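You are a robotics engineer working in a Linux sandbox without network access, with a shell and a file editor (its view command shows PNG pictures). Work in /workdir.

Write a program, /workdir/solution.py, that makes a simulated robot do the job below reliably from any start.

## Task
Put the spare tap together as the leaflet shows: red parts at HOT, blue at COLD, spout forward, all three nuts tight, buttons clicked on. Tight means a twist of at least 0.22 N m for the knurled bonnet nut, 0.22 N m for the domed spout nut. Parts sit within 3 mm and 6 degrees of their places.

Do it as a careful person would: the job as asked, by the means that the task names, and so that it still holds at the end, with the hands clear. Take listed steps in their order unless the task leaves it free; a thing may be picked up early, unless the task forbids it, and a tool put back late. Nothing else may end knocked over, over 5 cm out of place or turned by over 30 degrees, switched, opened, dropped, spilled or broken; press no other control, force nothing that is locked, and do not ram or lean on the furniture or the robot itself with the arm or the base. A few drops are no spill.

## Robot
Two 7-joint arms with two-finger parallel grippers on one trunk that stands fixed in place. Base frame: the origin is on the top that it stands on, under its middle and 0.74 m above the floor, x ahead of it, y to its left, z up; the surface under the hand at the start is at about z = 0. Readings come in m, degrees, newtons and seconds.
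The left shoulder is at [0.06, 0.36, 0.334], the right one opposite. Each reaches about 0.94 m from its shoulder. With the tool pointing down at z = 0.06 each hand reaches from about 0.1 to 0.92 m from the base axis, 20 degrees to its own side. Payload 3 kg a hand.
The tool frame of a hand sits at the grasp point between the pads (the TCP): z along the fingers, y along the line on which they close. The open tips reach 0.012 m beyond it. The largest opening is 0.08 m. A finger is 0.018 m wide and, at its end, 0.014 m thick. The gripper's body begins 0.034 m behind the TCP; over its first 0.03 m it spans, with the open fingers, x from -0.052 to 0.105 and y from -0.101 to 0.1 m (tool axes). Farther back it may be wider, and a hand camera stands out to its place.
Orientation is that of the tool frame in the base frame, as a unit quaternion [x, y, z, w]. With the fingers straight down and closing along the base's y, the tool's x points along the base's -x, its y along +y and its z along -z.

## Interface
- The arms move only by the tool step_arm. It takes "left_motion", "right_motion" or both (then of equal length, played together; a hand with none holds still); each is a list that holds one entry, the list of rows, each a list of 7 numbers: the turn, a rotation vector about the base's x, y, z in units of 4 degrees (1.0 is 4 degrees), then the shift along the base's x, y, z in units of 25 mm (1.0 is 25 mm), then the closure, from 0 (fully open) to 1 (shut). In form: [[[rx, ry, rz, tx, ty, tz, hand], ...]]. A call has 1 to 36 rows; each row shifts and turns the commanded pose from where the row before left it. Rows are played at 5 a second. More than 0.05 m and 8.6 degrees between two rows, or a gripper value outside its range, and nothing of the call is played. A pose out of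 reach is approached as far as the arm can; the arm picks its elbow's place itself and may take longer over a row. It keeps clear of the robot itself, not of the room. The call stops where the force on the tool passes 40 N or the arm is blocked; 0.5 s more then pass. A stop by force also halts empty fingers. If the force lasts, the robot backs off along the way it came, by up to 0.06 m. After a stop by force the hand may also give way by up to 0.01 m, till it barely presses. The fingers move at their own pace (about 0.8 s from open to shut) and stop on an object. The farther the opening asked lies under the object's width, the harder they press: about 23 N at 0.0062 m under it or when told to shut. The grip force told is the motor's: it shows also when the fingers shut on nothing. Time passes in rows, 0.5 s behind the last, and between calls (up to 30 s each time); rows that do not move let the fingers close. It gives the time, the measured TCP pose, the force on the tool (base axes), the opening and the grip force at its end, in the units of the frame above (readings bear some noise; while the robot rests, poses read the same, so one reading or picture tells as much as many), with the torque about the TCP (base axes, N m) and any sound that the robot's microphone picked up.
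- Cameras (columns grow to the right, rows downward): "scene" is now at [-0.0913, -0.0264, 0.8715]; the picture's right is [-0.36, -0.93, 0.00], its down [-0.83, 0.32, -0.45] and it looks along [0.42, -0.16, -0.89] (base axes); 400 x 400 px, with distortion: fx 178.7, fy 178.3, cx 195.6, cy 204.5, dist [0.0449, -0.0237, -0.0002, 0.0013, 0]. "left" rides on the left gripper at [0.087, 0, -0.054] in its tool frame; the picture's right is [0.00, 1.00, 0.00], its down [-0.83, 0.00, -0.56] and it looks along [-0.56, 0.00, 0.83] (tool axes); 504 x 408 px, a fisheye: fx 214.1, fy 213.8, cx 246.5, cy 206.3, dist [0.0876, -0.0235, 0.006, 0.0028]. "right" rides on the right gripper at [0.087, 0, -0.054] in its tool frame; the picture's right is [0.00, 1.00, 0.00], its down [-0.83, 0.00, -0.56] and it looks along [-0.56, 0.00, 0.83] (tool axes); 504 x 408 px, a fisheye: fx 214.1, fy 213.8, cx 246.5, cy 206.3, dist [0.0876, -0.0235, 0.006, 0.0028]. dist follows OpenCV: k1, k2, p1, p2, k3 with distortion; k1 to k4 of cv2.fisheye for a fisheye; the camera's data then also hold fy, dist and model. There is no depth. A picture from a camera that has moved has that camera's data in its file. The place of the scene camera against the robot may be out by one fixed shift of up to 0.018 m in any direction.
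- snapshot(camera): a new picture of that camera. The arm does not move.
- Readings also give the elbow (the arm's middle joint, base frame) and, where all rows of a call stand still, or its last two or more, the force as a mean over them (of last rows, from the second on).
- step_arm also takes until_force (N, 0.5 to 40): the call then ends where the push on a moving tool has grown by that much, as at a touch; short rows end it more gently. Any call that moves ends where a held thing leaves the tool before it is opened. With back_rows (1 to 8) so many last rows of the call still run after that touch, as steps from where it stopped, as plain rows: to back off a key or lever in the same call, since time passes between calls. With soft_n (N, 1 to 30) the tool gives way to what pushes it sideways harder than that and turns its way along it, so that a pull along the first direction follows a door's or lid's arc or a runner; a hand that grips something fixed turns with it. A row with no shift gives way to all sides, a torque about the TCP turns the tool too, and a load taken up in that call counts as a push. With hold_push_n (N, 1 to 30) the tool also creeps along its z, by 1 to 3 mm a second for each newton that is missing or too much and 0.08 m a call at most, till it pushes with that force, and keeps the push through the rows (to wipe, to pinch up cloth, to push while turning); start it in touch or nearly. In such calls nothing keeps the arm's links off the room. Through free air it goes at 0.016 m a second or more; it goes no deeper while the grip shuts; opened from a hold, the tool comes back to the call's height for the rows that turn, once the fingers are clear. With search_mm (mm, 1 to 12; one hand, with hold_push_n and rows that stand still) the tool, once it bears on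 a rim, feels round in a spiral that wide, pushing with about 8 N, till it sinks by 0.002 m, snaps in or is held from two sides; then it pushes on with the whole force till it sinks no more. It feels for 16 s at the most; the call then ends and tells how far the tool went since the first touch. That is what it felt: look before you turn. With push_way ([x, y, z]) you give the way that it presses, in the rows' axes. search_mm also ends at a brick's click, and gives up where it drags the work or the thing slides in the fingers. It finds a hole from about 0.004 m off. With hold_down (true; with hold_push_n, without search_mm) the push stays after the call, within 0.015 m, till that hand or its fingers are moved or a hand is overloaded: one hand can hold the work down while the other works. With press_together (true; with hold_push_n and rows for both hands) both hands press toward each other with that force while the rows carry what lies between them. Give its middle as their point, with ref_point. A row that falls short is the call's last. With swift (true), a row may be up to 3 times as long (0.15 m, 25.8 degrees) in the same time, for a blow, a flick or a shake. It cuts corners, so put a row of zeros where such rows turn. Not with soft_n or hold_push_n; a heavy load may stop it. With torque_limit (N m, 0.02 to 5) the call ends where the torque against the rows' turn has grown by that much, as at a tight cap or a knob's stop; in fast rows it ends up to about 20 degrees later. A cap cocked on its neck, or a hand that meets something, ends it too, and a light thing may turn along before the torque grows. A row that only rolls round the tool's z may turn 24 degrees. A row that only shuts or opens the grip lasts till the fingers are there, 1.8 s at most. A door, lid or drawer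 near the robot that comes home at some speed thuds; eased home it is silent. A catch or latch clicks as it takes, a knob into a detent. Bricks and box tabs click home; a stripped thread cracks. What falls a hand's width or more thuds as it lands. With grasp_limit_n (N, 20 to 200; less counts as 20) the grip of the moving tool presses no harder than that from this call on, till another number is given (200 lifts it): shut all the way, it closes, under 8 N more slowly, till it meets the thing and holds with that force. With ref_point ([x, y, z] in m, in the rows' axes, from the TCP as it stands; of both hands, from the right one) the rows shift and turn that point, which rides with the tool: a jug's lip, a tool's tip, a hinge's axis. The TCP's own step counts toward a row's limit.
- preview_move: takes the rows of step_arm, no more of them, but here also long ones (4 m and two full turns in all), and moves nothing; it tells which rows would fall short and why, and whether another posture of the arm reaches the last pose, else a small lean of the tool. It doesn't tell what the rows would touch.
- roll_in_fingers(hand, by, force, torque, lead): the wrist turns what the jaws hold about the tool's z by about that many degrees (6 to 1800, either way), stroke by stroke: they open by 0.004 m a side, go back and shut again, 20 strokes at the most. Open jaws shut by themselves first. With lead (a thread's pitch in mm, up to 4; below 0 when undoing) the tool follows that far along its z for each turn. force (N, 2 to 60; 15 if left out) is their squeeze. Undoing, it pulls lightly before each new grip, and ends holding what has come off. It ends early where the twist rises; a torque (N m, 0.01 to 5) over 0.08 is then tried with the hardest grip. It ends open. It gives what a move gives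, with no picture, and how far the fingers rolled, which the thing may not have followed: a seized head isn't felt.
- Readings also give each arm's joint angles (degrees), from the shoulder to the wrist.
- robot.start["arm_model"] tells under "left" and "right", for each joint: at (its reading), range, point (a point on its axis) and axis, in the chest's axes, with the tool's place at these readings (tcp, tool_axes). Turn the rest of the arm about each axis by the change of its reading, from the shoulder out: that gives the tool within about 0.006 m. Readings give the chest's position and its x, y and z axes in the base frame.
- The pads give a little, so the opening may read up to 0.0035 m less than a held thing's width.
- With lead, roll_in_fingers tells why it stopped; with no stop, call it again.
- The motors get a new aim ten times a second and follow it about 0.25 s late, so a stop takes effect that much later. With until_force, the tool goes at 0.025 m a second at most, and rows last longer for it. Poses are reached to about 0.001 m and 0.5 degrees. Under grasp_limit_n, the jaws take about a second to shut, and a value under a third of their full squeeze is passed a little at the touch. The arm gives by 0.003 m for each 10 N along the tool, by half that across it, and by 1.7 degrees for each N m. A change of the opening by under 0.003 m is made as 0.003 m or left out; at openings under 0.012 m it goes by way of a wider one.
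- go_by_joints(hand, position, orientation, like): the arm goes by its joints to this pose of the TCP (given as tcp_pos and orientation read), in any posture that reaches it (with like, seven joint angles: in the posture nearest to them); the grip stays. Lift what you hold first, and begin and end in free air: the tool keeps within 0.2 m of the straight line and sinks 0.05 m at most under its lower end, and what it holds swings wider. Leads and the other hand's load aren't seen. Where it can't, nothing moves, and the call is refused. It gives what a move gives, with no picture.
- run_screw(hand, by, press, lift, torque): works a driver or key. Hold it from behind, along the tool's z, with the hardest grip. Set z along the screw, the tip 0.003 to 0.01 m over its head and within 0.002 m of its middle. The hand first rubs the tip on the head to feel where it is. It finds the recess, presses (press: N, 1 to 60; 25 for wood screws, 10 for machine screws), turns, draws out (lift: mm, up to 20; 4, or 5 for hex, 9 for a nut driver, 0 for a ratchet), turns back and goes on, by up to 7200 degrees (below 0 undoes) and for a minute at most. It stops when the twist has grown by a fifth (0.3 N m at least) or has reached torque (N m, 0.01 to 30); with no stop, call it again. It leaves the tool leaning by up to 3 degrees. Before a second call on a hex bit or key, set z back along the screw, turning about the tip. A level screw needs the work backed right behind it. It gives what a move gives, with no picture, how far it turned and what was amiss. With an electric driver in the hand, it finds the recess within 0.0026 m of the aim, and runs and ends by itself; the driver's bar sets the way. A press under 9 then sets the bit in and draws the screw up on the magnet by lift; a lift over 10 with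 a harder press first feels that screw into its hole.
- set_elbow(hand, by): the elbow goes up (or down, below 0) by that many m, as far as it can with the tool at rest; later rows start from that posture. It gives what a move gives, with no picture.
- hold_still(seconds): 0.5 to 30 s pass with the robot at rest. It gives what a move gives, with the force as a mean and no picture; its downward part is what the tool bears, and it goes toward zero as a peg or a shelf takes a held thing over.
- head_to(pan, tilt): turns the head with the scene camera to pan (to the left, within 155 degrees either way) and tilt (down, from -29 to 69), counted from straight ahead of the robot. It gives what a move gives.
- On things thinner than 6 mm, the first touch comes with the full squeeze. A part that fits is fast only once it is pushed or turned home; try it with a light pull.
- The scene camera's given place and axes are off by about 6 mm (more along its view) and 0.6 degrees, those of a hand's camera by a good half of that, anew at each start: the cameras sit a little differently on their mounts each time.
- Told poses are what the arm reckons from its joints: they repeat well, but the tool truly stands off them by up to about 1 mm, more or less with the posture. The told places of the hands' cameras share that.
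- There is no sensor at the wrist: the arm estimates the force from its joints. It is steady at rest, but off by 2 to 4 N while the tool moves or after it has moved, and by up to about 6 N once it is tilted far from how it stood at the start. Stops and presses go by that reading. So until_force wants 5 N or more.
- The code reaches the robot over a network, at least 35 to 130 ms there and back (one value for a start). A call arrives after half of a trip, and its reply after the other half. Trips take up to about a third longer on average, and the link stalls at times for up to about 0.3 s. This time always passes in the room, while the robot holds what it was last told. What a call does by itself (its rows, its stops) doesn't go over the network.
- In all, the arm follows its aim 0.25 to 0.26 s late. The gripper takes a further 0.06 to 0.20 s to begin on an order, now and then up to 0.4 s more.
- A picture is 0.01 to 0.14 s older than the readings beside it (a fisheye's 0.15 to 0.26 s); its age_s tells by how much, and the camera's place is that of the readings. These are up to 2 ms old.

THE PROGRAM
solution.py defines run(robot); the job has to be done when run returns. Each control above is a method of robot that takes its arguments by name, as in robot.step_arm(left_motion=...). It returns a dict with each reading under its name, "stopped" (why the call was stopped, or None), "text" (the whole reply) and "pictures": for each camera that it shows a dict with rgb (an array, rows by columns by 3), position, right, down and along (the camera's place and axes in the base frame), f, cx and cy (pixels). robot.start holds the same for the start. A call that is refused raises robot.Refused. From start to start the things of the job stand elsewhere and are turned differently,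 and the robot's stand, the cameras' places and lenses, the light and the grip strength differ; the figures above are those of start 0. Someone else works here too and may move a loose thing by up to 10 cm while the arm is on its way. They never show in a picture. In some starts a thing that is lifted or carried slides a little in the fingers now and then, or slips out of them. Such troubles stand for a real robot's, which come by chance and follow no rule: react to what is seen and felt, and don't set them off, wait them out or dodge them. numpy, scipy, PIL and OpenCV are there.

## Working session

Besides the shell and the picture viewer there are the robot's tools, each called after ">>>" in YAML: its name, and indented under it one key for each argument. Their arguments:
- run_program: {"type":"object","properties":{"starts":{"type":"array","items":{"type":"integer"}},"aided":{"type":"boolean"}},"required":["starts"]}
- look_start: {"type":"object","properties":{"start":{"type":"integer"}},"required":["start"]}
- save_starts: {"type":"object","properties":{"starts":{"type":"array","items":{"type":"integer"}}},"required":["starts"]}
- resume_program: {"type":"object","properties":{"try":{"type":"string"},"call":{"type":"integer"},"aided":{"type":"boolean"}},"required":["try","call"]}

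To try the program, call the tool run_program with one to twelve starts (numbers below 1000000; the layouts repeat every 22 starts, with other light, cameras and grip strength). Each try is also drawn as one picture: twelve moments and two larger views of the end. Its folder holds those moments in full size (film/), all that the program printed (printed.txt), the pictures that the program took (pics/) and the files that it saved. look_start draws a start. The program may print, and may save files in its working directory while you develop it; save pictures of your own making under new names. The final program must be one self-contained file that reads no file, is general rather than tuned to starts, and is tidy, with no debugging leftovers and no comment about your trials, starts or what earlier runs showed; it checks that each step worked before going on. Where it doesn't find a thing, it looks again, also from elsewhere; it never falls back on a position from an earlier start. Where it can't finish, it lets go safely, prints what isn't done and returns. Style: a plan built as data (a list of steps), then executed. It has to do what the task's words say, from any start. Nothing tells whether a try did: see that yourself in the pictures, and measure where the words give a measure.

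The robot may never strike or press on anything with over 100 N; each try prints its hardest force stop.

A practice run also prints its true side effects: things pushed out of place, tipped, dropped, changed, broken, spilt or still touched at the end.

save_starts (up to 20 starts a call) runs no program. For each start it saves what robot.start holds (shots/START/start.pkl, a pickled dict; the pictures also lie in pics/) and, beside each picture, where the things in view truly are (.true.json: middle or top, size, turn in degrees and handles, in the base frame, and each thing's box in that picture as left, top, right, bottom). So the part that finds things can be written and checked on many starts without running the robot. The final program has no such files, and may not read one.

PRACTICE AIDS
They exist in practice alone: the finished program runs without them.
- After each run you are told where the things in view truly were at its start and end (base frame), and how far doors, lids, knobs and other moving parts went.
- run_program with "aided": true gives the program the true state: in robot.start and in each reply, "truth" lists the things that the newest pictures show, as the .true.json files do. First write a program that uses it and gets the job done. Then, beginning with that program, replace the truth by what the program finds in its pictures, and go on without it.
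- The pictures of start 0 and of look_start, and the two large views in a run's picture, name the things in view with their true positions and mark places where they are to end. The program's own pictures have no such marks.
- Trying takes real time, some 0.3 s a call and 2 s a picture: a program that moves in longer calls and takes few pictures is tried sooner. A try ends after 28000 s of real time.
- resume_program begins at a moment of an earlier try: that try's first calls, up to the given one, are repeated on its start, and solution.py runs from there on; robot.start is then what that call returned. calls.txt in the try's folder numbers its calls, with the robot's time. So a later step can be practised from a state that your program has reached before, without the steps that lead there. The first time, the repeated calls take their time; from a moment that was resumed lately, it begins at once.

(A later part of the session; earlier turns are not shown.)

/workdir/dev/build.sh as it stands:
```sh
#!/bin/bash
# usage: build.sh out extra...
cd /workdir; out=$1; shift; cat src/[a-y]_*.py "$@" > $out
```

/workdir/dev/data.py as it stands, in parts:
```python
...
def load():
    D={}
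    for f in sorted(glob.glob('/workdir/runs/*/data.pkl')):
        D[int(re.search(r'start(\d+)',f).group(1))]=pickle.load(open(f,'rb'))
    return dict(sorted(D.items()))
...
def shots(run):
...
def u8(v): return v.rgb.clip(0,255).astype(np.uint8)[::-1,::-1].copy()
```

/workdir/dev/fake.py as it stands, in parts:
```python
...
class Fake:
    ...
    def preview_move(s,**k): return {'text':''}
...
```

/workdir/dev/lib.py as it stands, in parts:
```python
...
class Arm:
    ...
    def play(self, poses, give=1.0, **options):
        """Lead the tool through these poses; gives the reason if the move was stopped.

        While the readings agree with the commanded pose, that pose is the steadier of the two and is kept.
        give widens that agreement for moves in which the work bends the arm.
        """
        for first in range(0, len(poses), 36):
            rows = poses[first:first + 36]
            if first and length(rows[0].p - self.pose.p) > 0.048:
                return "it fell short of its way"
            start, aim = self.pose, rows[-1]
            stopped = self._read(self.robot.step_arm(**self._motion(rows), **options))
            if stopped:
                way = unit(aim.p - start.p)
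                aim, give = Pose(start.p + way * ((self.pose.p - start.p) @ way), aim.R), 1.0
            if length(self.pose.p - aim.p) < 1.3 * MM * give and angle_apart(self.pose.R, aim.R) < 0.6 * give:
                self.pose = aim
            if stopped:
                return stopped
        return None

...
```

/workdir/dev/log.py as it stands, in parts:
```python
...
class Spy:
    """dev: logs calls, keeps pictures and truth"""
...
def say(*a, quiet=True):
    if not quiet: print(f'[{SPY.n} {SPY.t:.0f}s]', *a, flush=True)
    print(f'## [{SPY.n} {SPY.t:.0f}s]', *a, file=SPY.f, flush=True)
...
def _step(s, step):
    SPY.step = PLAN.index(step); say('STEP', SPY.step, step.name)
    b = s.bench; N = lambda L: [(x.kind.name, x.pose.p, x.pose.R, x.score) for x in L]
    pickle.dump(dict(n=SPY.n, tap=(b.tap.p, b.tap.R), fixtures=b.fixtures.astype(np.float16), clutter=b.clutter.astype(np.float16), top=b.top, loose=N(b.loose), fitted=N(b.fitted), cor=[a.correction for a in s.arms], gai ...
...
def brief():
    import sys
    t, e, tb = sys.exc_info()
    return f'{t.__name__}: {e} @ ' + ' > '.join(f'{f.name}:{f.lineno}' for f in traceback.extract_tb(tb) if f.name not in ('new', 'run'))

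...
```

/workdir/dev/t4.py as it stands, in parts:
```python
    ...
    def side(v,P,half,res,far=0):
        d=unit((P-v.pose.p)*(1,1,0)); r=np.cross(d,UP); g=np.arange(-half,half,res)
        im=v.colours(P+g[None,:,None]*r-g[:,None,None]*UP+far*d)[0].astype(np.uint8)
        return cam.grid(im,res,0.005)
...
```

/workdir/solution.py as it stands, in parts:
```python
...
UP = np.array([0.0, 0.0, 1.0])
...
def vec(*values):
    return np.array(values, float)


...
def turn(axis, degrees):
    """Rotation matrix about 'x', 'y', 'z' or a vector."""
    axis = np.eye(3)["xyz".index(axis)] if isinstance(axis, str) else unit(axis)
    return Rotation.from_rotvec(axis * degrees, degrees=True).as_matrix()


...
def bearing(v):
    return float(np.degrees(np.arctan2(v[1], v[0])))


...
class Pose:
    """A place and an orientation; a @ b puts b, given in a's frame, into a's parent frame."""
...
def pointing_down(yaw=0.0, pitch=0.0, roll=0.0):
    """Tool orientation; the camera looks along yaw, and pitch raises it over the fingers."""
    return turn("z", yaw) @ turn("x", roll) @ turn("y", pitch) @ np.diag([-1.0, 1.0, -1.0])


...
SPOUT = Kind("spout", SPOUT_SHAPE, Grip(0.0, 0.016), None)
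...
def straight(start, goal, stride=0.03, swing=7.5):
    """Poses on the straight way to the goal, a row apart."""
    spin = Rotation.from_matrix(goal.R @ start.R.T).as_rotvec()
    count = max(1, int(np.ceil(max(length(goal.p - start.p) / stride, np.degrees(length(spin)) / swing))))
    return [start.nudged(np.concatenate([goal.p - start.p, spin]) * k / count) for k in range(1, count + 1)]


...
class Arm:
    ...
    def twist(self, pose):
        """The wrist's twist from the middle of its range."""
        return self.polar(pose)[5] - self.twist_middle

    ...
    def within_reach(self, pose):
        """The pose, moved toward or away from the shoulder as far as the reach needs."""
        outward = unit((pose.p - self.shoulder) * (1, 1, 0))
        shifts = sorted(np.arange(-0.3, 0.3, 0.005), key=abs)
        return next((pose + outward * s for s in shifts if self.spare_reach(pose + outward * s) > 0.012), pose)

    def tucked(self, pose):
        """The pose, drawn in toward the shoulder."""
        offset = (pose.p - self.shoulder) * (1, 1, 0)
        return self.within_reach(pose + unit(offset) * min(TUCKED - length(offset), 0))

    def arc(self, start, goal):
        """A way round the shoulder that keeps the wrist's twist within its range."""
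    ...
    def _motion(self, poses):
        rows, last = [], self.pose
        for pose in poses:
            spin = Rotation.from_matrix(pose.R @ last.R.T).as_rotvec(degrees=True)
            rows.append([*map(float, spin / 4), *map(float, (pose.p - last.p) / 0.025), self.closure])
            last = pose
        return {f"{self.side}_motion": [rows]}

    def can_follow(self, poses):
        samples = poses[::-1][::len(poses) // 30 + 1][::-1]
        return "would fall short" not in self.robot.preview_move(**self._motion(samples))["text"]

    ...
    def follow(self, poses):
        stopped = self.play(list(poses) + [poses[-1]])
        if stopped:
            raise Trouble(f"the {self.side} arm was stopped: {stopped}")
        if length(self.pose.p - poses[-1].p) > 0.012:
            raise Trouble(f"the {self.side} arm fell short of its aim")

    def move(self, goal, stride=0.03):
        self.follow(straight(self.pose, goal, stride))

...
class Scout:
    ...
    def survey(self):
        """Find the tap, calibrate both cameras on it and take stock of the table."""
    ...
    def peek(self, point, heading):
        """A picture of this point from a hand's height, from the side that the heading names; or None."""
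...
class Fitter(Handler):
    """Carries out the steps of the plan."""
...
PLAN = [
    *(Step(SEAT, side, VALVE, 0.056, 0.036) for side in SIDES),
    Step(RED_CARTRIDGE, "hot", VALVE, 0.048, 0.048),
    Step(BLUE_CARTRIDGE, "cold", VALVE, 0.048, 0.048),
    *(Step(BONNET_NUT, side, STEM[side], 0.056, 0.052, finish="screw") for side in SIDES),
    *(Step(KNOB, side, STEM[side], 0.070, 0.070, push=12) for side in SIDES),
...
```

```bash
cd /workdir; for s in 2 5; do echo == $s; grep " screw " runs/034_start$s/calls.log | grep -E "torque_limit" | sed -E 's/ screw r//; s/\{.torque_limit.: ([0-9.]+)\}/TL\1/; s/stopped: //' | cut -c1-170; done
```

```text
== 2
228 350 18 rz-265 dz-1.1 c1.00 TL0.3 [439.8 -97.6  76.6] F [-0.6  0.4  0.8] Tz0.11 op33.6 gf43  
234 364 18 rz-270 dz-1.1 c1.00 TL0.3 [440.6 -97.9  73.6] F [-0.7  0.8  1.5] Tz0.03 op33.6 gf44 ['stopped in row 18 (right hand): the torque grew by the amoun'] 
240 376 21 rz-121 dz-0.1 c1.00 TL0.6 [440.4 -97.7  73.6] F [ 0.   1.1 -0.1] Tz0.11 op32.9 gf44  
265 413 15 rz-221 dz-0.9 c1.00 TL0.3 [ 440.3 -301.6   77.1] F [-4.9  2.6  0.6] Tz0.07 op33.1 gf44  
271 426 18 rz-270 dz-1.1 c1.00 TL0.3 [ 440.2 -301.7   73.7] F [-3.7  8.2  8.3] Tz0.05 op32.9 gf44  
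277 439 19 rz-271 dz-1.1 c1.00 TL0.3 [ 440.1 -301.7   73.5] F [-4.6  2.1  5.9] Tz0.24 op32.9 gf44  
283 453 18 rz-269 dz-1.1 c1.00 TL0.3 [ 440.1 -301.7   73.6] F [-6.3  2.5  5.8] Tz0.20 op32.9 gf44  
289 462 18 rz-270 dz-1.1 c1.00 TL0.3 [ 440.5 -302.4   74.5] F [-1.  -0.8  1.5] Tz-0.27 op32.9 gf44 ['stopped in row 6 (right hand): the torque grew by the amount'] 
295 468 21 rz-121 dz-0.4 c1.00 TL0.6 [ 440.1 -301.9   74.2] F [-0.1  1.3  0.4] Tz-0.09 op32.9 gf44 ['stopped in row 3 (right hand): the torque grew by the amount'] 
== 5
211 326 18 rz-266 dz-1.1 c1.00 TL0.3 [389.8 -48.2  77.1] F [-5.6  2.9  2.2] Tz-0.08 op33.1 gf22  
217 339 19 rz-270 dz-1.1 c1.00 TL0.3 [390.1 -48.6  73.4] F [-3.7 -1.4  6.3] Tz-0.16 op33.1 gf23  
223 352 18 rz-270 dz-1.1 c1.00 TL0.3 [389.6 -47.9  73.6] F [-1.7 -1.9  2.2] Tz-0.04 op33.1 gf23 ['stopped in row 18 (right hand): the torque grew by the amoun'] 
229 366 21 rz-121 dz0.2 c1.00 TL0.6 [390.2 -48.6  73.7] F [-2.8  2.5  1.9] Tz0.11 op33.1 gf23  
254 406 19 rz-282 dz-1.2 c1.00 TL0.3 [ 389.6 -252.4   76.4] F [-1.2 -2.5  1.3] Tz0.07 op33.1 gf23 ['stopped in row 12 (right hand): the torque grew by the amoun'] 
260 417 21 rz-120 dz0.0 c1.00 TL0.6 [ 389.7 -253.2   74.8] F [-5.2 -5.2  4. ] Tz0.06 op33.1 gf22  
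707 1115 18 rz-268 dz-1.1 c1.00 TL0.3 [ 388.1 -150.2  115.8] F [-1.  -1.2  0.6] Tz-0.04 op36.5 gf23 ['stopped in row 15 (right hand): the torque grew by the amoun'] 
713 1129 21 rz-120 dz0.0 c1.00 TL0.6 [ 390.1 -153.   112.3] F [ -8.1 -15.5   7.4] Tz-0.11 op36.5 gf22  
```

```bash
cd /workdir; grep -E "^[0-9]+ [0-9]+ lower" runs/034_start4/calls.log | awk '$1>470 && $1<630' | cut -c1-250; echo;  grep -E "^[0-9]+ [0-9]+ lower" runs/034_start7/calls.log | awk '$1>550 && $1<580' | cut -c1-250;  echo;  grep -E "^[0-9]+ [0-9]+ lower" runs/034_start6/calls.log | awk '$1>570 && $1<590' | cut -c1-250; sed -n 578,582p runs/034_start4/calls.txt | cut -c1-400
```

```text
478 707 lower r 3 rz0 dz-23.0 c1.00  [ 439.8 -150.4  120.2] F [-0.1  0.  -1.1] Tz0.15 op37.1 gf33  
479 709 lower r 14 rz0 dz-20.1 c1.00 {'until_force': 6.0} [ 439.8 -150.1  116.7] F [ 0.4 -0.4 -0.7] Tz0.11 op37.1 gf33 ['stopped in row 4 (right hand): the force on the tool changed'] 
480 716 lower r 2 rz0 dz0.0 c1.00 {'hold_push_n': 8, 'search_mm': 4, 'push_way': [0, 0, -1]} [ 440.8 -147.8  109.2] F [-0.9 -0.5  0.1] Tz0.07 op37.1 gf33 ['stopped in row 2 (right hand): it sank and bears again, or i'] 
505 746 lower r 4 rz-0 dz-24.4 c1.00  [ 440.3 -149.3  120.3] F [-0.8 -0.8 -1.2] Tz0.05 op37.1 gf33  
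506 750 lower r 14 rz0 dz-20.1 c1.00 {'until_force': 6.0} [ 440.6 -149.   100.5] F [-1.  -0.4 -1.7] Tz0.12 op37.1 gf33  
532 781 lower r 4 rz-3 dz-24.3 c1.00  [ 370.4 -149.6  141.5] F [ 0.1 -0.1 -1.7] Tz0.11 op17.6 gf34  
533 786 lower r 36 rz0 dz-53.9 c1.00 {'until_force': 6.0} [ 370.6 -149.3  116.7] F [ 2.   0.9 -3.8] Tz0.24 op17.6 gf33 ['stopped in row 19 (right hand): the force on the tool change'] 
534 803 lower r 2 rz0 dz0.0 c1.00 {'hold_push_n': 8, 'search_mm': 4, 'push_way': [0, 0, -1]} [ 368.7 -148.8  112.1] F [-1.5  2.   4.1] Tz0.48 op17.8 gf33  
578 863 lower r 4 rz-1 dz-24.3 c1.00  [ 375.  -149.6  141. ] F [-0.6 -0.1 -2.4] Tz0.06 op17.6 gf33  
579 865 lower r 36 rz-0 dz-53.9 c1.00 {'until_force': 6.0} [ 374.4 -149.7  133.1] F [-0.6  0.4 -0.9] Tz0.16 op17.6 gf33 ['stopped in row 8 (right hand): the force on the tool changed'] 
580 869 lower r 2 rz0 dz0.0 c1.00 {'hold_push_n': 8, 'search_mm': 4, 'push_way': [0, 0, -1]} [ 369.2 -149.   110.5] F [ 1.2 -0.3 -2.8] Tz0.21 op17.8 gf32 ['stopped in row 2 (right hand): it sank and bears again, or i'] 
622 936 lower r 4 rz1 dz-26.7 c1.00  [ 376.8 -149.4  138.9] F [ 0.8  0.7 -0.4] Tz0.02 op17.6 gf33  
623 942 lower r 36 rz-0 dz-53.9 c1.00 {'until_force': 6.0} [ 376.  -149.8   98.8] F [-0.7  0.3 -2.5] Tz0.04 op17.8 gf33 ['stopped in row 29 (right hand): the force on the tool change'] 
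624 950 lower r 2 rz0 dz0.0 c1.00 {'hold_push_n': 8, 'search_mm': 4, 'push_way': [0, 0, -1]} [ 366.  -151.4   90.1] F [ 0.3 -1.  -3. ] Tz-0.07 op17.8 gf33 ['stopped in row 2 (right hand): it sank and bears again, or i'] 

565 853 lower r 3 rz-2 dz-21.5 c1.00  [ 372.6 -200.9  143.3] F [-0.3 -1.2 -2.9] Tz0.00 op17.5 gf44  
566 857 lower r 36 rz-0 dz-53.9 c1.00 {'until_force': 6.0} [ 373.4 -200.7  123.1] F [ 1.1 -0.6 -3.7] Tz0.07 op17.5 gf43 ['stopped in row 15 (right hand): the force on the tool change'] 
567 875 lower r 2 rz0 dz0.0 c1.00 {'hold_push_n': 8, 'search_mm': 4, 'push_way': [0, 0, -1]} [ 372.3 -200.1  110.8] F [-0.6 -4.5  5. ] Tz-0.56 op17.5 gf44  

582 865 lower r 3 rz-0 dz-23.0 c1.00  [ 440.4 -252.   120.5] F [0.1 2.4 0.8] Tz0.29 op8.0 gf43  
583 868 lower r 15 rz0 dz-22.2 c1.00 {'until_force': 6.0} [ 440.3 -251.8  105.1] F [1.2 1.4 0.4] Tz0.25 op8.0 gf42 ['stopped in row 13 (right hand): the force on the tool change'] 
584 876 lower r 2 rz0 dz0.0 c1.00 {'hold_push_n': 8, 'search_mm': 4, 'push_way': [0, 0, -1]} [ 438.4 -252.   105.2] F [ 4.   1.5 -0.1] Tz0.09 op8.0 gf43 ['stopped in row 2 (right hand): it sank and bears again, or i'] 
578 862.6 s step_arm
579 864.8 s step_arm
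580 869.3 s step_arm
581 871.0 s step_arm
582 872.1 s preview_move
```

```bash
cd /workdir; dev/build.sh dev/lib.py; cd dev; cat > t30.py <<'P'
from data import *
ims=[]
for run in ('034_start2','034_start3','034_start4','034_start7'):
    V=shots(run)
    for v in V:
        if v.step==12 and v.tag=='bring_over':
            ims.append((run,v.n,u8(v)))
print([(a,b) for a,b,c in ims])
sel=[ims[k][2] for k in (0,2,6,len(ims)-2)]
cv2.imwrite('/tmp/a.png',np.vstack([np.hstack(sel[:2]),np.hstack(sel[2:])])[...,::-1])
P
python t30.py
```

```text
[('034_start2', 454), ('034_start2', 470), ('034_start2', 477), ('034_start2', 480), ('034_start3', 596), ('034_start3', 599), ('034_start4', 527), ('034_start4', 530), ('034_start4', 573), ('034_start4', 576), ('034_start4', 617), ('034_start4', 620), ('034_start7', 560), ('034_start7', 563)]
```

View /tmp/a.png

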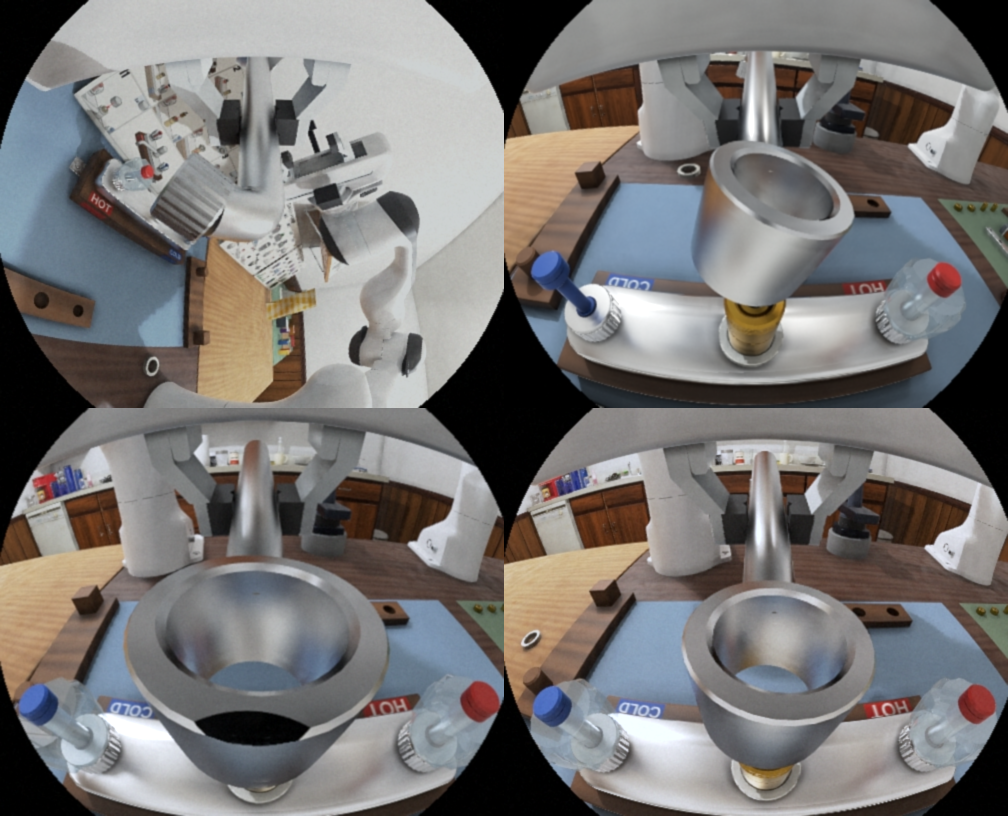

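```bash
cd /workdir; cat dev/fk.py; python - <<'P'
import pickle
st=pickle.load(open('shots/2/start.pkl','rb'))
m=st['arm_model']['right']
for k,v in m.items(): print(k,v)
P
cat > dev/r2.py <<'P'

import re
def run(robot):
    f = Fitter(robot)
    for arm in f.arms:
        arm.closure = 0.0
        arm.move(arm.within_reach(arm.pose + UP * max(0.36 - arm.pose.p[2], 0))); arm.move(arm.tucked(arm.pose))
    for arm in f.arms[::-1]: arm.follow(arm.arc(arm.pose, arm.parking))
    L, Rr = f.arms
    out = open('prev.txt', 'w')
    def test(arm, goal):
        hover = goal + UP * 0.08
        path = arm.arc(arm.pose, hover)
        path = path[::-1][::len(path) // 20 + 1][::-1] + straight(hover, goal, 0.02)
        t = robot.preview_move(**arm._motion(path))['text']
        return t
    for xy in ((0.171, -0.305), (0.107, -0.237), (0.195, -0.377)):
        away = bearing(vec(*xy) - Rr.shoulder[:2])
        for arm in (Rr, L):
            for pitch in (-28, -15, 0, 15, 30, 45):
                row = ''
                for yaw in range(0, 360, 30):
                    goal = Pose(vec(*xy, 0.017), pointing_down(away + yaw, pitch))
                    if abs(arm.twist(goal)) > 160: row += ' t'; continue
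                    t = test(arm, goal)
                    print(xy, arm.side, pitch, yaw, t.replace('\n', ' | ')[:600], file=out, flush=True)
                    row += ' .' if 'would fall short' not in t else ' x' if 'no clear posture' in t or 'no posture' in t else ' P'
                print(xy, arm.side[0], '%3d' % pitch, row, flush=True)
P
dev/build.sh solution.py dev/r2.py
```

```text
import numpy as np, pickle
from scipy.spatial.transform import Rotation as Rot
M=pickle.load(open('/workdir/shots/0/start.pkl','rb'))['arm_model']
def fk(side,q):
    m=M[side]; R=np.eye(3); t=np.array([0,0,0.334]); pts=[]
    for a,p,at,qi in zip(m['axis'],m['point'],m['at'],q):
        p=np.array(p); pts.append(R@p+t)
        r=Rot.from_rotvec(np.array(a)*(qi-at),degrees=True).as_matrix()
        t=t+R@(p-r@p); R=R@r
    return R@np.array(m['tcp'])+t, R@np.array(m['tool_axes']).T, np.array(pts)
if __name__=='__main__':
    for q4 in (6,20,27,40,60,150,160,165,170,174):
        p,R,pts=fk('right',[0,0,0,q4,0,60,0]); print(q4,np.linalg.norm(pts[4]-pts[0]).round(4),(R.T@(pts[4]-p)).round(4))
at [-14.39, -23.61, -1.73, 134.46, -0.74, 69.13, -15.72]
range [[-164.0, 164.0], [-99.0, 99.0], [-164.0, 164.0], [6.0, 174.0], [-164.0, 164.0], [-33.0, 179.0], [-209.0, 119.0]]
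point [[0.06, -0.36, 0.0], [0.06, -0.36, 0.0], [-0.0626, -0.3285, 0.2896], [0.01, -0.3497, 0.3226], [0.3834, -0.4559, 0.2629], [0.3834, -0.4559, 0.2629], [0.4681, -0.4797, 0.156]]
axis [[0.0, 0.0, 1.0], [0.2485, 0.9686, 0.0], [-0.388, 0.0995, 0.9163], [0.2751, 0.9613, 0.0121], [0.8996, -0.253, -0.3561], [0.2707, 0.9627, 0.0], [0.0002, 0.0, -1.0]]
slides [False, False, False, False, False, False, False]
tcp [0.4681, -0.4797, 0.056]
tool_axes [[-1.0, -0.0003, -0.0002], [-0.0003, 1.0, 0.0], [0.0002, 0.0, -1.0]]
```

>>> run_program:
  starts: [2]

```text
start 2: the program ran to its end; ended at 48 s after 378 calls; force stops 0; side effects: none; picture: runs/035_start2/film.png
truly, at the start (base frame, m): rubber valve seat middle [0.435, 0.089, 0.006], turned 179.0 degrees; red cartridge middle [0.428, 0.002, 0.03], turned 25.0 degrees; acrylic knob middle [0.152, -0.006, 0.016], turned 55.0 degrees; rubber valve seat middle [0.331, 0.191, 0.006], turned 13.0 degrees; blue cartridge middle [0.174, -0.07, 0.03], turned -30.0 degrees; acrylic knob middle [0.608, 0.101, 0.016], turned -24.0 degrees; spray diverter middle [0.255, -0.301, 0.017], turned 78.0 degrees; nylon bearing ring middle [0.324, -0.172, 0.004], turned -116.0 degrees; nylon bearing ring middle [0.171, -0.305, 0.004], turned 154.0 degrees; swivel spout middle [0.276, -0.472, 0.026], turned 175.0 degrees; knurled bonnet nut middle [0.319, 0.134, 0.008], turned -137.0 degrees; red index button middle [0.344, -0.233, 0.005], turned 114.0 degrees; knurled bonnet nut middle [0.328, 0.059, 0.008], turned 29.0 degrees; blue index button middle [0.352, -0.346, 0.005], turned -154.0 degrees; domed spout nut middle [0.446, 0.154, 0.013], turned -159.0 degrees; tap leaflet middle [0.604, -0.191, 0.133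], turned -95.0 degrees
truly, at the end (base frame, m): rubber valve seat middle [0.435, 0.089, 0.006], turned 179.0 degrees; red cartridge middle [0.428, 0.002, 0.03], turned 25.0 degrees; acrylic knob middle [0.152, -0.006, 0.016], turned 55.0 degrees; blue cartridge middle [0.174, -0.07, 0.03], turned -30.0 degrees; acrylic knob middle [0.608, 0.101, 0.016], turned -24.0 degrees; spray diverter middle [0.255, -0.301, 0.017], turned 78.0 degrees; nylon bearing ring middle [0.324, -0.172, 0.004], turned -116.0 degrees; nylon bearing ring middle [0.171, -0.305, 0.004], turned 154.0 degrees; swivel spout middle [0.276, -0.472, 0.026], turned 175.0 degrees; knurled bonnet nut middle [0.319, 0.134, 0.008], turned -137.0 degrees; red index button middle [0.344, -0.233, 0.005], turned 114.0 degrees; knurled bonnet nut middle [0.328, 0.059, 0.008], turned 29.0 degrees; blue index button middle [0.352, -0.346, 0.005], turned -154.0 degrees; domed spout nut middle [0.446, 0.154, 0.013], turned -159.0 degrees; can opener shell middle [0.31, 0.558, 0.054], turned -90.0 degrees; shaft holder middle [0.31, 0.805, 0.01], turned -90.0 degrees
(0.171, -0.305) r -28  x x x x x x x t t x x x
(0.171, -0.305) r -15  x x x x x x x t t x x x
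(0.171, -0.305) r   0  x x x x x x x t t x x x
(0.171, -0.305) r  15  x x x x x x x t t x x x
(0.171, -0.305) r  30  x x x x x x x t t x x x
(0.171, -0.305) r  45  x x x x x x x t t x x x
(0.171, -0.305) l -28  x t x x x x x x x x x x
(0.171, -0.305) l -15  x t x x x x x x x x x x
(0.171, -0.305) l   0  x t x x x x x x x x x x
(0.171, -0.305) l  15  x t x x x x x x x x x x
(0.171, -0.305) l  30  x t x x x x x x x x x x
(0.171, -0.305) l  45  x t x x x x x x x x x x
(0.107, -0.237) r -28  x x x x x x P t t x x x
(0.107, -0.237) r -15  x x x x x x x t t x x x
(0.107, -0.237) r   0  x x x x x x x t t x x x
(0.107, -0.237) r  15  x x x x x x x t t x x x
(0.107, -0.237) r  30  x x x x x x x t t x x x
(0.107, -0.237) r  45  x x x x x x x t t x x x
(0.107, -0.237) l -28  t x x x x x . x x x x t
(0.107, -0.237) l -15  t x x x x x x x x x x t
(0.107, -0.237) l   0  t x x x x x x x x x x t
(0.107, -0.237) l  15  t x x x x x x x x x x t
(0.107, -0.237) l  30  t x x x x x x x x x x t
(0.107, -0.237) l  45  t x x x x x x x x x x t
(0.195, -0.377) r -28  x x x x x P P t t x x x
(0.195, -0.377) r -15  x x x x x x x t t x x x
(0.195, -0.377) r   0  x x x x x x x t t x x x
(0.195, -0.377) r  15  x x x x x x x t t x x x
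(0.195, -0.377) r  30  x x x x x x x t t x x x
(0.195, -0.377) r  45  . . x x x x x t t x x .
(0.195, -0.377) l -28  x x t x x x P P x x x x
(0.195, -0.377) l -15  x x t x x x x x x x x x
(0.195, -0.377) l   0  x x t x x x x x x x x x
(0.195, -0.377) l  15  x x t x x x x x x x x x
(0.195, -0.377) l  30  x x t x x x x x x x x x
(0.195, -0.377) l  45  x . t x x x x x x x x x
```

```bash
cd /workdir; grep -E "^\(0.171, -0.305\) (right|left) (-28|0|45) (0|90|180) " runs/035_start2/prev.txt | cut -c1-480;  grep -E "^\(0.107, -0.237\) right -28 180|^\(0.195, -0.377\) left -28 180" runs/035_start2/prev.txt | cut -c1-600
```

```text
(0.171, -0.305) right -28 0 right hand would fall short: row 5, 6, 7, 8, 9, 10, 11, 12, 13, 14, 15 (row 5: the arm would meet the robot's body; short by 0.02 m and 3.0 degrees; no clear posture reaches the last pose from here)
(0.171, -0.305) right -28 90 right hand would fall short: row 10, 11, 12, 13, 14, 15, 16, 17, 18, 19, 20 (row 10: joint 2, 4 at its end (1 is at the shoulder); short by 0.03 m and 11.0 degrees; no clear posture reaches the last pose from here)
(0.171, -0.305) right -28 180 right hand would fall short: row 12, 13, 14, 15, 16, 17, 18, 19 (row 12: the arm would meet the robot's body; short by 0.024 m and 14.0 degrees; no clear posture reaches the last pose from here; it does with the tool turned by [-13.0, 5.0, 5.0] degrees about the base axes)
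(0.171, -0.305) right 0 0 right hand would fall short: row 9, 10, 11, 12, 13, 14, 15, 16, 17, 18, 19, 20, 21 (row 9: the arm would meet the robot's body; short by 0.009 m and 1.0 degrees; no clear posture reaches the last pose from here)
(0.171, -0.305) right 0 90 right hand would fall short: row 7, 8, 9, 10, 11, 12, 13, 14, 15, 16 (row 7: the arm would meet the robot's body; short by 0.026 m and 9.0 degrees; no clear posture reaches the last pose from here)
(0.171, -0.305) right 0 180 right hand would fall short: row 10, 11, 12, 13, 14, 15, 16, 17, 18, 19, 20, 21, 22 (row 10: the arm would meet the robot's body; short by 0.014 m and 8.0 degrees; no clear posture reaches the last pose from here)
(0.171, -0.305) right 45 0 right hand would fall short: row 16, 17 (row 16: the arm would meet the robot's body; short by 0.015 m and 0.0 degrees; no clear posture reaches the last pose from here; it does with the tool turned by [-11.0, 6.0, 7.0] degrees about the base axes)
(0.171, -0.305) right 45 90 right hand would fall short: row 11, 12, 13, 14, 15, 16, 17, 18, 19, 20, 21, 22, 23 (row 11: the arm would meet the robot's body; short by 0.009 m and 3.0 degrees; no clear posture reaches the last pose from here)
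(0.171, -0.305) right 45 180 right hand would fall short: row 7, 8, 9, 10, 11, 12, 13, 14, 15, 16, 17, 18, 19, 20, 21 (row 7: the arm would meet the robot's body; short by 0.025 m and 12.0 degrees; no clear posture reaches the last pose from here)
(0.171, -0.305) left -28 0 left hand would fall short: row 14, 15, 16, 17, 18, 19 (row 14: the arm would meet the other arm; short by 0.059 m and 3.0 degrees; no clear posture reaches the last pose from here)
(0.171, -0.305) left -28 90 left hand would fall short: row 18, 19, 20, 21, 22 (row 18: the arm would meet the other arm; short by 0.085 m and 15.0 degrees; no clear posture reaches the last pose from here)
(0.171, -0.305) left -28 180 left hand would fall short: row 16, 17, 18, 19 (row 16: the arm would meet the robot's body; short by 0.012 m and 0.0 degrees; no clear posture reaches the last pose from here; it does with the tool turned by [-13.0, 5.0, 5.0] degrees about the base axes)
(0.171, -0.305) left 0 0 left hand would fall short: row 15, 16, 17, 18, 19 (row 15: the arm would meet the other arm; short by 0.088 m and 2.0 degrees; no clear posture reaches the last pose from here)
(0.171, -0.305) left 0 90 left hand would fall short: row 15, 16, 17, 18, 19 (row 15: the arm would meet the robot's body; short by 0.078 m and 14.0 degrees; no clear posture reaches the last pose from here)
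(0.171, -0.305) left 0 180 left hand would fall short: row 15, 16, 17, 18, 19 (row 15: the arm would meet the other arm; short by 0.057 m and 7.0 degrees; no clear posture reaches the last pose from here)
(0.171, -0.305) left 45 0 left hand would fall short: row 18, 19 (row 18: the arm would meet the robot's body; short by 0.015 m and 0.0 degrees; no clear posture reaches the last pose from here; it does with the tool turned by [-11.0, 6.0, 8.0] degrees about the base axes)
(0.171, -0.305) left 45 90 left hand would fall short: row 20, 21, 22, 23, 24 (row 20: the arm would meet the robot's body; short by 0.086 m and 14.0 degrees; no clear posture reaches the last pose from here)
(0.171, -0.305) left 45 180 left hand would fall short: row 15, 16, 17, 18, 19, 20 (row 15: the arm would meet the other arm; short by 0.101 m and 13.0 degrees; no clear posture reaches the last pose from here)
(0.107, -0.237) right -28 180 right hand would fall short: row 16, 17, 18, 19, 20, 21, 22 (row 16: joint 4, 7 at its end (1 is at the shoulder); short by 0.01 m and 6.0 degrees; another posture of the arm reaches the last pose)
(0.195, -0.377) left -28 180 left hand would fall short: row 16 (row 16: the arm would meet the other arm; short by 0.019 m and 3.0 degrees; another posture of the arm reaches the last pose)
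```

```bash
cd /workdir; cat > dev/r2.py <<'P'

import re
def run(robot):
    f = Fitter(robot)
    for arm in f.arms:
        arm.closure = 0.0
        arm.move(arm.within_reach(arm.pose + UP * max(0.36 - arm.pose.p[2], 0))); arm.move(arm.tucked(arm.pose))
    for arm in f.arms[::-1]: arm.follow(arm.arc(arm.pose, arm.parking))
    L, Rr = f.arms
    out = open('prev.txt', 'w')
    base = Rr.shoulder * (1, 1, 0)
    for arm, azs in ((Rr, (-35, 0, 26, 48, 70, 90)), (L, (26, 48, 70, 90))):
        arm.closure = 0.4
        for az in azs:
            at = lambda r: base + turn('z', az) @ vec(r, 0, 0.018)
            line = ''
            for pitch, psis in ((-28, (160, 180, 200)), (30, (0,)), (45, (-40, -20, 0, 20, 40)), (53, (-40, -20, 0, 20, 40))):
                line += f' |{pitch}:'
                for psi in psis:
                    R = pointing_down(az + psi, pitch); far = Pose(at(0.20), R)
                    if abs(arm.twist(far)) > 160: line += '   t '; continue
                    path = arm.arc(arm.pose, far + UP * 0.1)
                    path = path[::-1][::len(path) // 8 + 1][::-1] + [far]
                    rs = np.arange(0.192, 0.09, -0.004)[:36 - len(path)]
                    t = robot.preview_move(**arm._motion(path + [Pose(at(r), R) for r in rs]))['text']
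                    print(arm.side, az, pitch, psi, len(path), t[:500], file=out, flush=True)
                    m = re.search(r'short: row ([\d, ]+) \(row \d+: ([^;]*);', t)
                    if not m: line += '  ok '; continue
                    rows = [int(x) for x in m.group(1).split(',')]
                    good = max([k for k in range(1, len(path) + len(rs) + 1) if k not in rows], default=0) - len(path)
                    line += ' %3d' % (rs[good - 1] * 1000 + 0.5 if good > 0 else 999) + ('b' if 'body' in m.group(2) else 'a' if 'other' in m.group(2) else 'j')
            print(arm.side[0], '%3d' % az, line, flush=True)
P
dev/build.sh solution.py dev/r2.py
```

```text
(no output)
```

>>> run_program:
  starts: [2]

```text
start 2: the program ran to its end; ended at 25 s after 130 calls; force stops 0; side effects: none; picture: runs/036_start2/film.png
truly, at the start (base frame, m): rubber valve seat middle [0.435, 0.089, 0.006], turned 179.0 degrees; red cartridge middle [0.428, 0.002, 0.03], turned 25.0 degrees; acrylic knob middle [0.152, -0.006, 0.016], turned 55.0 degrees; rubber valve seat middle [0.331, 0.191, 0.006], turned 13.0 degrees; blue cartridge middle [0.174, -0.07, 0.03], turned -30.0 degrees; acrylic knob middle [0.608, 0.101, 0.016], turned -24.0 degrees; spray diverter middle [0.255, -0.301, 0.017], turned 78.0 degrees; nylon bearing ring middle [0.324, -0.172, 0.004], turned -116.0 degrees; nylon bearing ring middle [0.171, -0.305, 0.004], turned 154.0 degrees; swivel spout middle [0.276, -0.472, 0.026], turned 175.0 degrees; knurled bonnet nut middle [0.319, 0.134, 0.008], turned -137.0 degrees; red index button middle [0.344, -0.233, 0.005], turned 114.0 degrees; knurled bonnet nut middle [0.328, 0.059, 0.008], turned 29.0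 degrees; blue index button middle [0.352, -0.346, 0.005], turned -154.0 degrees; domed spout nut middle [0.446, 0.154, 0.013], turned -159.0 degrees; tap leaflet middle [0.604, -0.191, 0.133], turned -95.0 degrees
truly, at the end (base frame, m): rubber valve seat middle [0.435, 0.089, 0.006], turned 179.0 degrees; red cartridge middle [0.428, 0.002, 0.03], turned 25.0 degrees; acrylic knob middle [0.152, -0.006, 0.016], turned 55.0 degrees; blue cartridge middle [0.174, -0.07, 0.03], turned -30.0 degrees; acrylic knob middle [0.608, 0.101, 0.016], turned -24.0 degrees; spray diverter middle [0.255, -0.301, 0.017], turned 78.0 degrees; nylon bearing ring middle [0.324, -0.172, 0.004], turned -116.0 degrees; nylon bearing ring middle [0.171, -0.305, 0.004], turned 154.0 degrees; swivel spout middle [0.276, -0.472, 0.026], turned 175.0 degrees; knurled bonnet nut middle [0.319, 0.134, 0.008], turned -137.0 degrees; red index button middle [0.344, -0.233, 0.005], turned 114.0 degrees; knurled bonnet nut middle [0.328, 0.059, 0.008], turned 29.0 degrees; blue index button middle [0.352, -0.346, 0.005], turned -154.0 degrees; domed spout nut middle [0.446, 0.154, 0.013], turned -159.0 degrees; can opener shell middle [0.31, 0.558, 0.054], turned -90.0 degrees; shaft holder middle [0.31, 0.805, 0.01], turned -90.0 degrees
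r -35  |-28: 144j 156j 172j |30: 156b |45: 132b 132b 132b 132b 128b |53: 120b 116b 116b 120b 124b
r   0  |-28: 144j 156j 172j |30: 160b |45: 132b 136b 132b 136b 132b |53: 124b 124b 120b 124b 124b
r  26  |-28: 144j 156j 164b |30: 164b |45: 136b 140b 136b 140b 136b |53: 128b 124b 124b 124b 128b
r  48  |-28: 144j 156j 164b |30: 164b |45: 136b 140b 136b 140b 136b |53: 128b 128b 124b 128b 128b
r  70  |-28: 144j 156j 164b |30: 164b |45: 136b 140b 136b 140b 136b |53: 128b 128b 124b 124b 128b
r  90  |-28: 144j 156j 999b |30: 164b |45: 132b 136b 136b 999b 999b |53: 128b 124b 120b 999b 999b
l  26  |-28: 132a 132b 132a |30: 164b |45: 136b 140b 136b   t    t  |53: 124b 124b 124b   t    t 
l  48  |-28: 132a 128a 132b |30:   t  |45: 136b 140b   t    t  999j |53: 128b 128b   t    t  999j
l  70  |-28: 132b 128b 132b |30:   t  |45: 136b   t    t  999j 136b |53: 128b   t    t  999j 128b
l  90  |-28: 132b 128b 132b |30: 999b |45:   t  999j 136b 999b 999b |53:   t  999j 120j 999b 999b
```

```bash
cd /workdir; for r in 034_start3 034_start5 029_start9 029_start10; do grep -h "##" runs/$r/calls.log | grep "spout:\|seat:" | cut -c1-900; done; ls runs | tr '\n' ' '
```

```text
## [95 140s] spout:0.23(262,-394) bonnet nut:0.94(403,134) knob:0.94(318,194) bearing ring:0.92(210,-293) bearing ring:0.90(274,-192) bonnet nut:0.88(330,-12) red button:0.87(344,-202) red cartridge:0.86(534,41) blue button:0.80(345,-270) knob:0.79(262,90) blue cartridge:0.78(154,-147) domed nut:0.78(372,67) rubber seat:0.66(145,-204) diverter:0.50(382,-217) rubber seat:0.50(341,356) rubber seat:0.48(495,-181) rubber seat:0.43(545,-565) diverter:0.37(241,361) diverter:0.34(238,309) domed nut:0.32(361,330) domed nut:0.31(319,330)
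## [94 141s] spout:0.18(251,-433) bearing ring:0.92(156,-152) bonnet nut:0.92(137,113) bonnet nut:0.92(344,250) knob:0.92(78,-165) knob:0.90(288,-71) rubber seat:0.90(297,-10) bearing ring:0.90(198,-262) rubber seat:0.89(305,69) blue cartridge:0.88(399,130) red button:0.85(245,-143) domed nut:0.84(369,69) red cartridge:0.84(237,112) blue button:0.77(314,-218) diverter:0.60(237,195) rubber seat:0.41(150,133) rubber seat:0.32(268,-406) domed nut:0.31(311,379)
002_start1 003_start1 004_start1 005_start1 006_start1 007_start3 008_start3 009_start11 009_start4 010_start1 010_start10 010_start11 010_start13 010_start17 010_start3 010_start7 010_start8 011_start1 012_start1 013_start1 014_start1 015_start1 016_start1 017_start1 018_start1 019_start1 020_start1 021_start0 021_start7 022_start0 022_start7 023_start7 024_start7 025_start0 025_start1 025_start4 026_start0 026_start1 027_start1 028_start1 029_start10 029_start2 029_start3 029_start4 029_start5 029_start6 029_start7 029_start9 030_start5 031_start5 032_start5 033_start5 034_start2 034_start3 034_start4 034_start5 034_start6 034_start7 035_start2 036_start2 
```

```bash
cd /workdir
cat > dev/r2.py <<'P'

def run(robot):
    global SPY
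    SPY = Spy(robot); f = Fitter(SPY)
    try:
        f.survey(); _step(f, PLAN[0])
        for seen in [x for x in f.bench.loose if x.kind is not SPOUT and 0.36 < x.score < 0.72][:7]:
            SPY.tag = f'inspect {seen.kind.name} {seen.pose.p[0]:.4f} {seen.pose.p[1]:.4f}'
            for h in (0, 120):
                f.peek(seen.pose.p, bearing(seen.pose.p - f.bench.tap.p) + h - 60)
    except Exception:
        say(brief(), quiet=False)
P
dev/build.sh solution.py dev/log.py dev/r2.py
```

```text
(no output)
```

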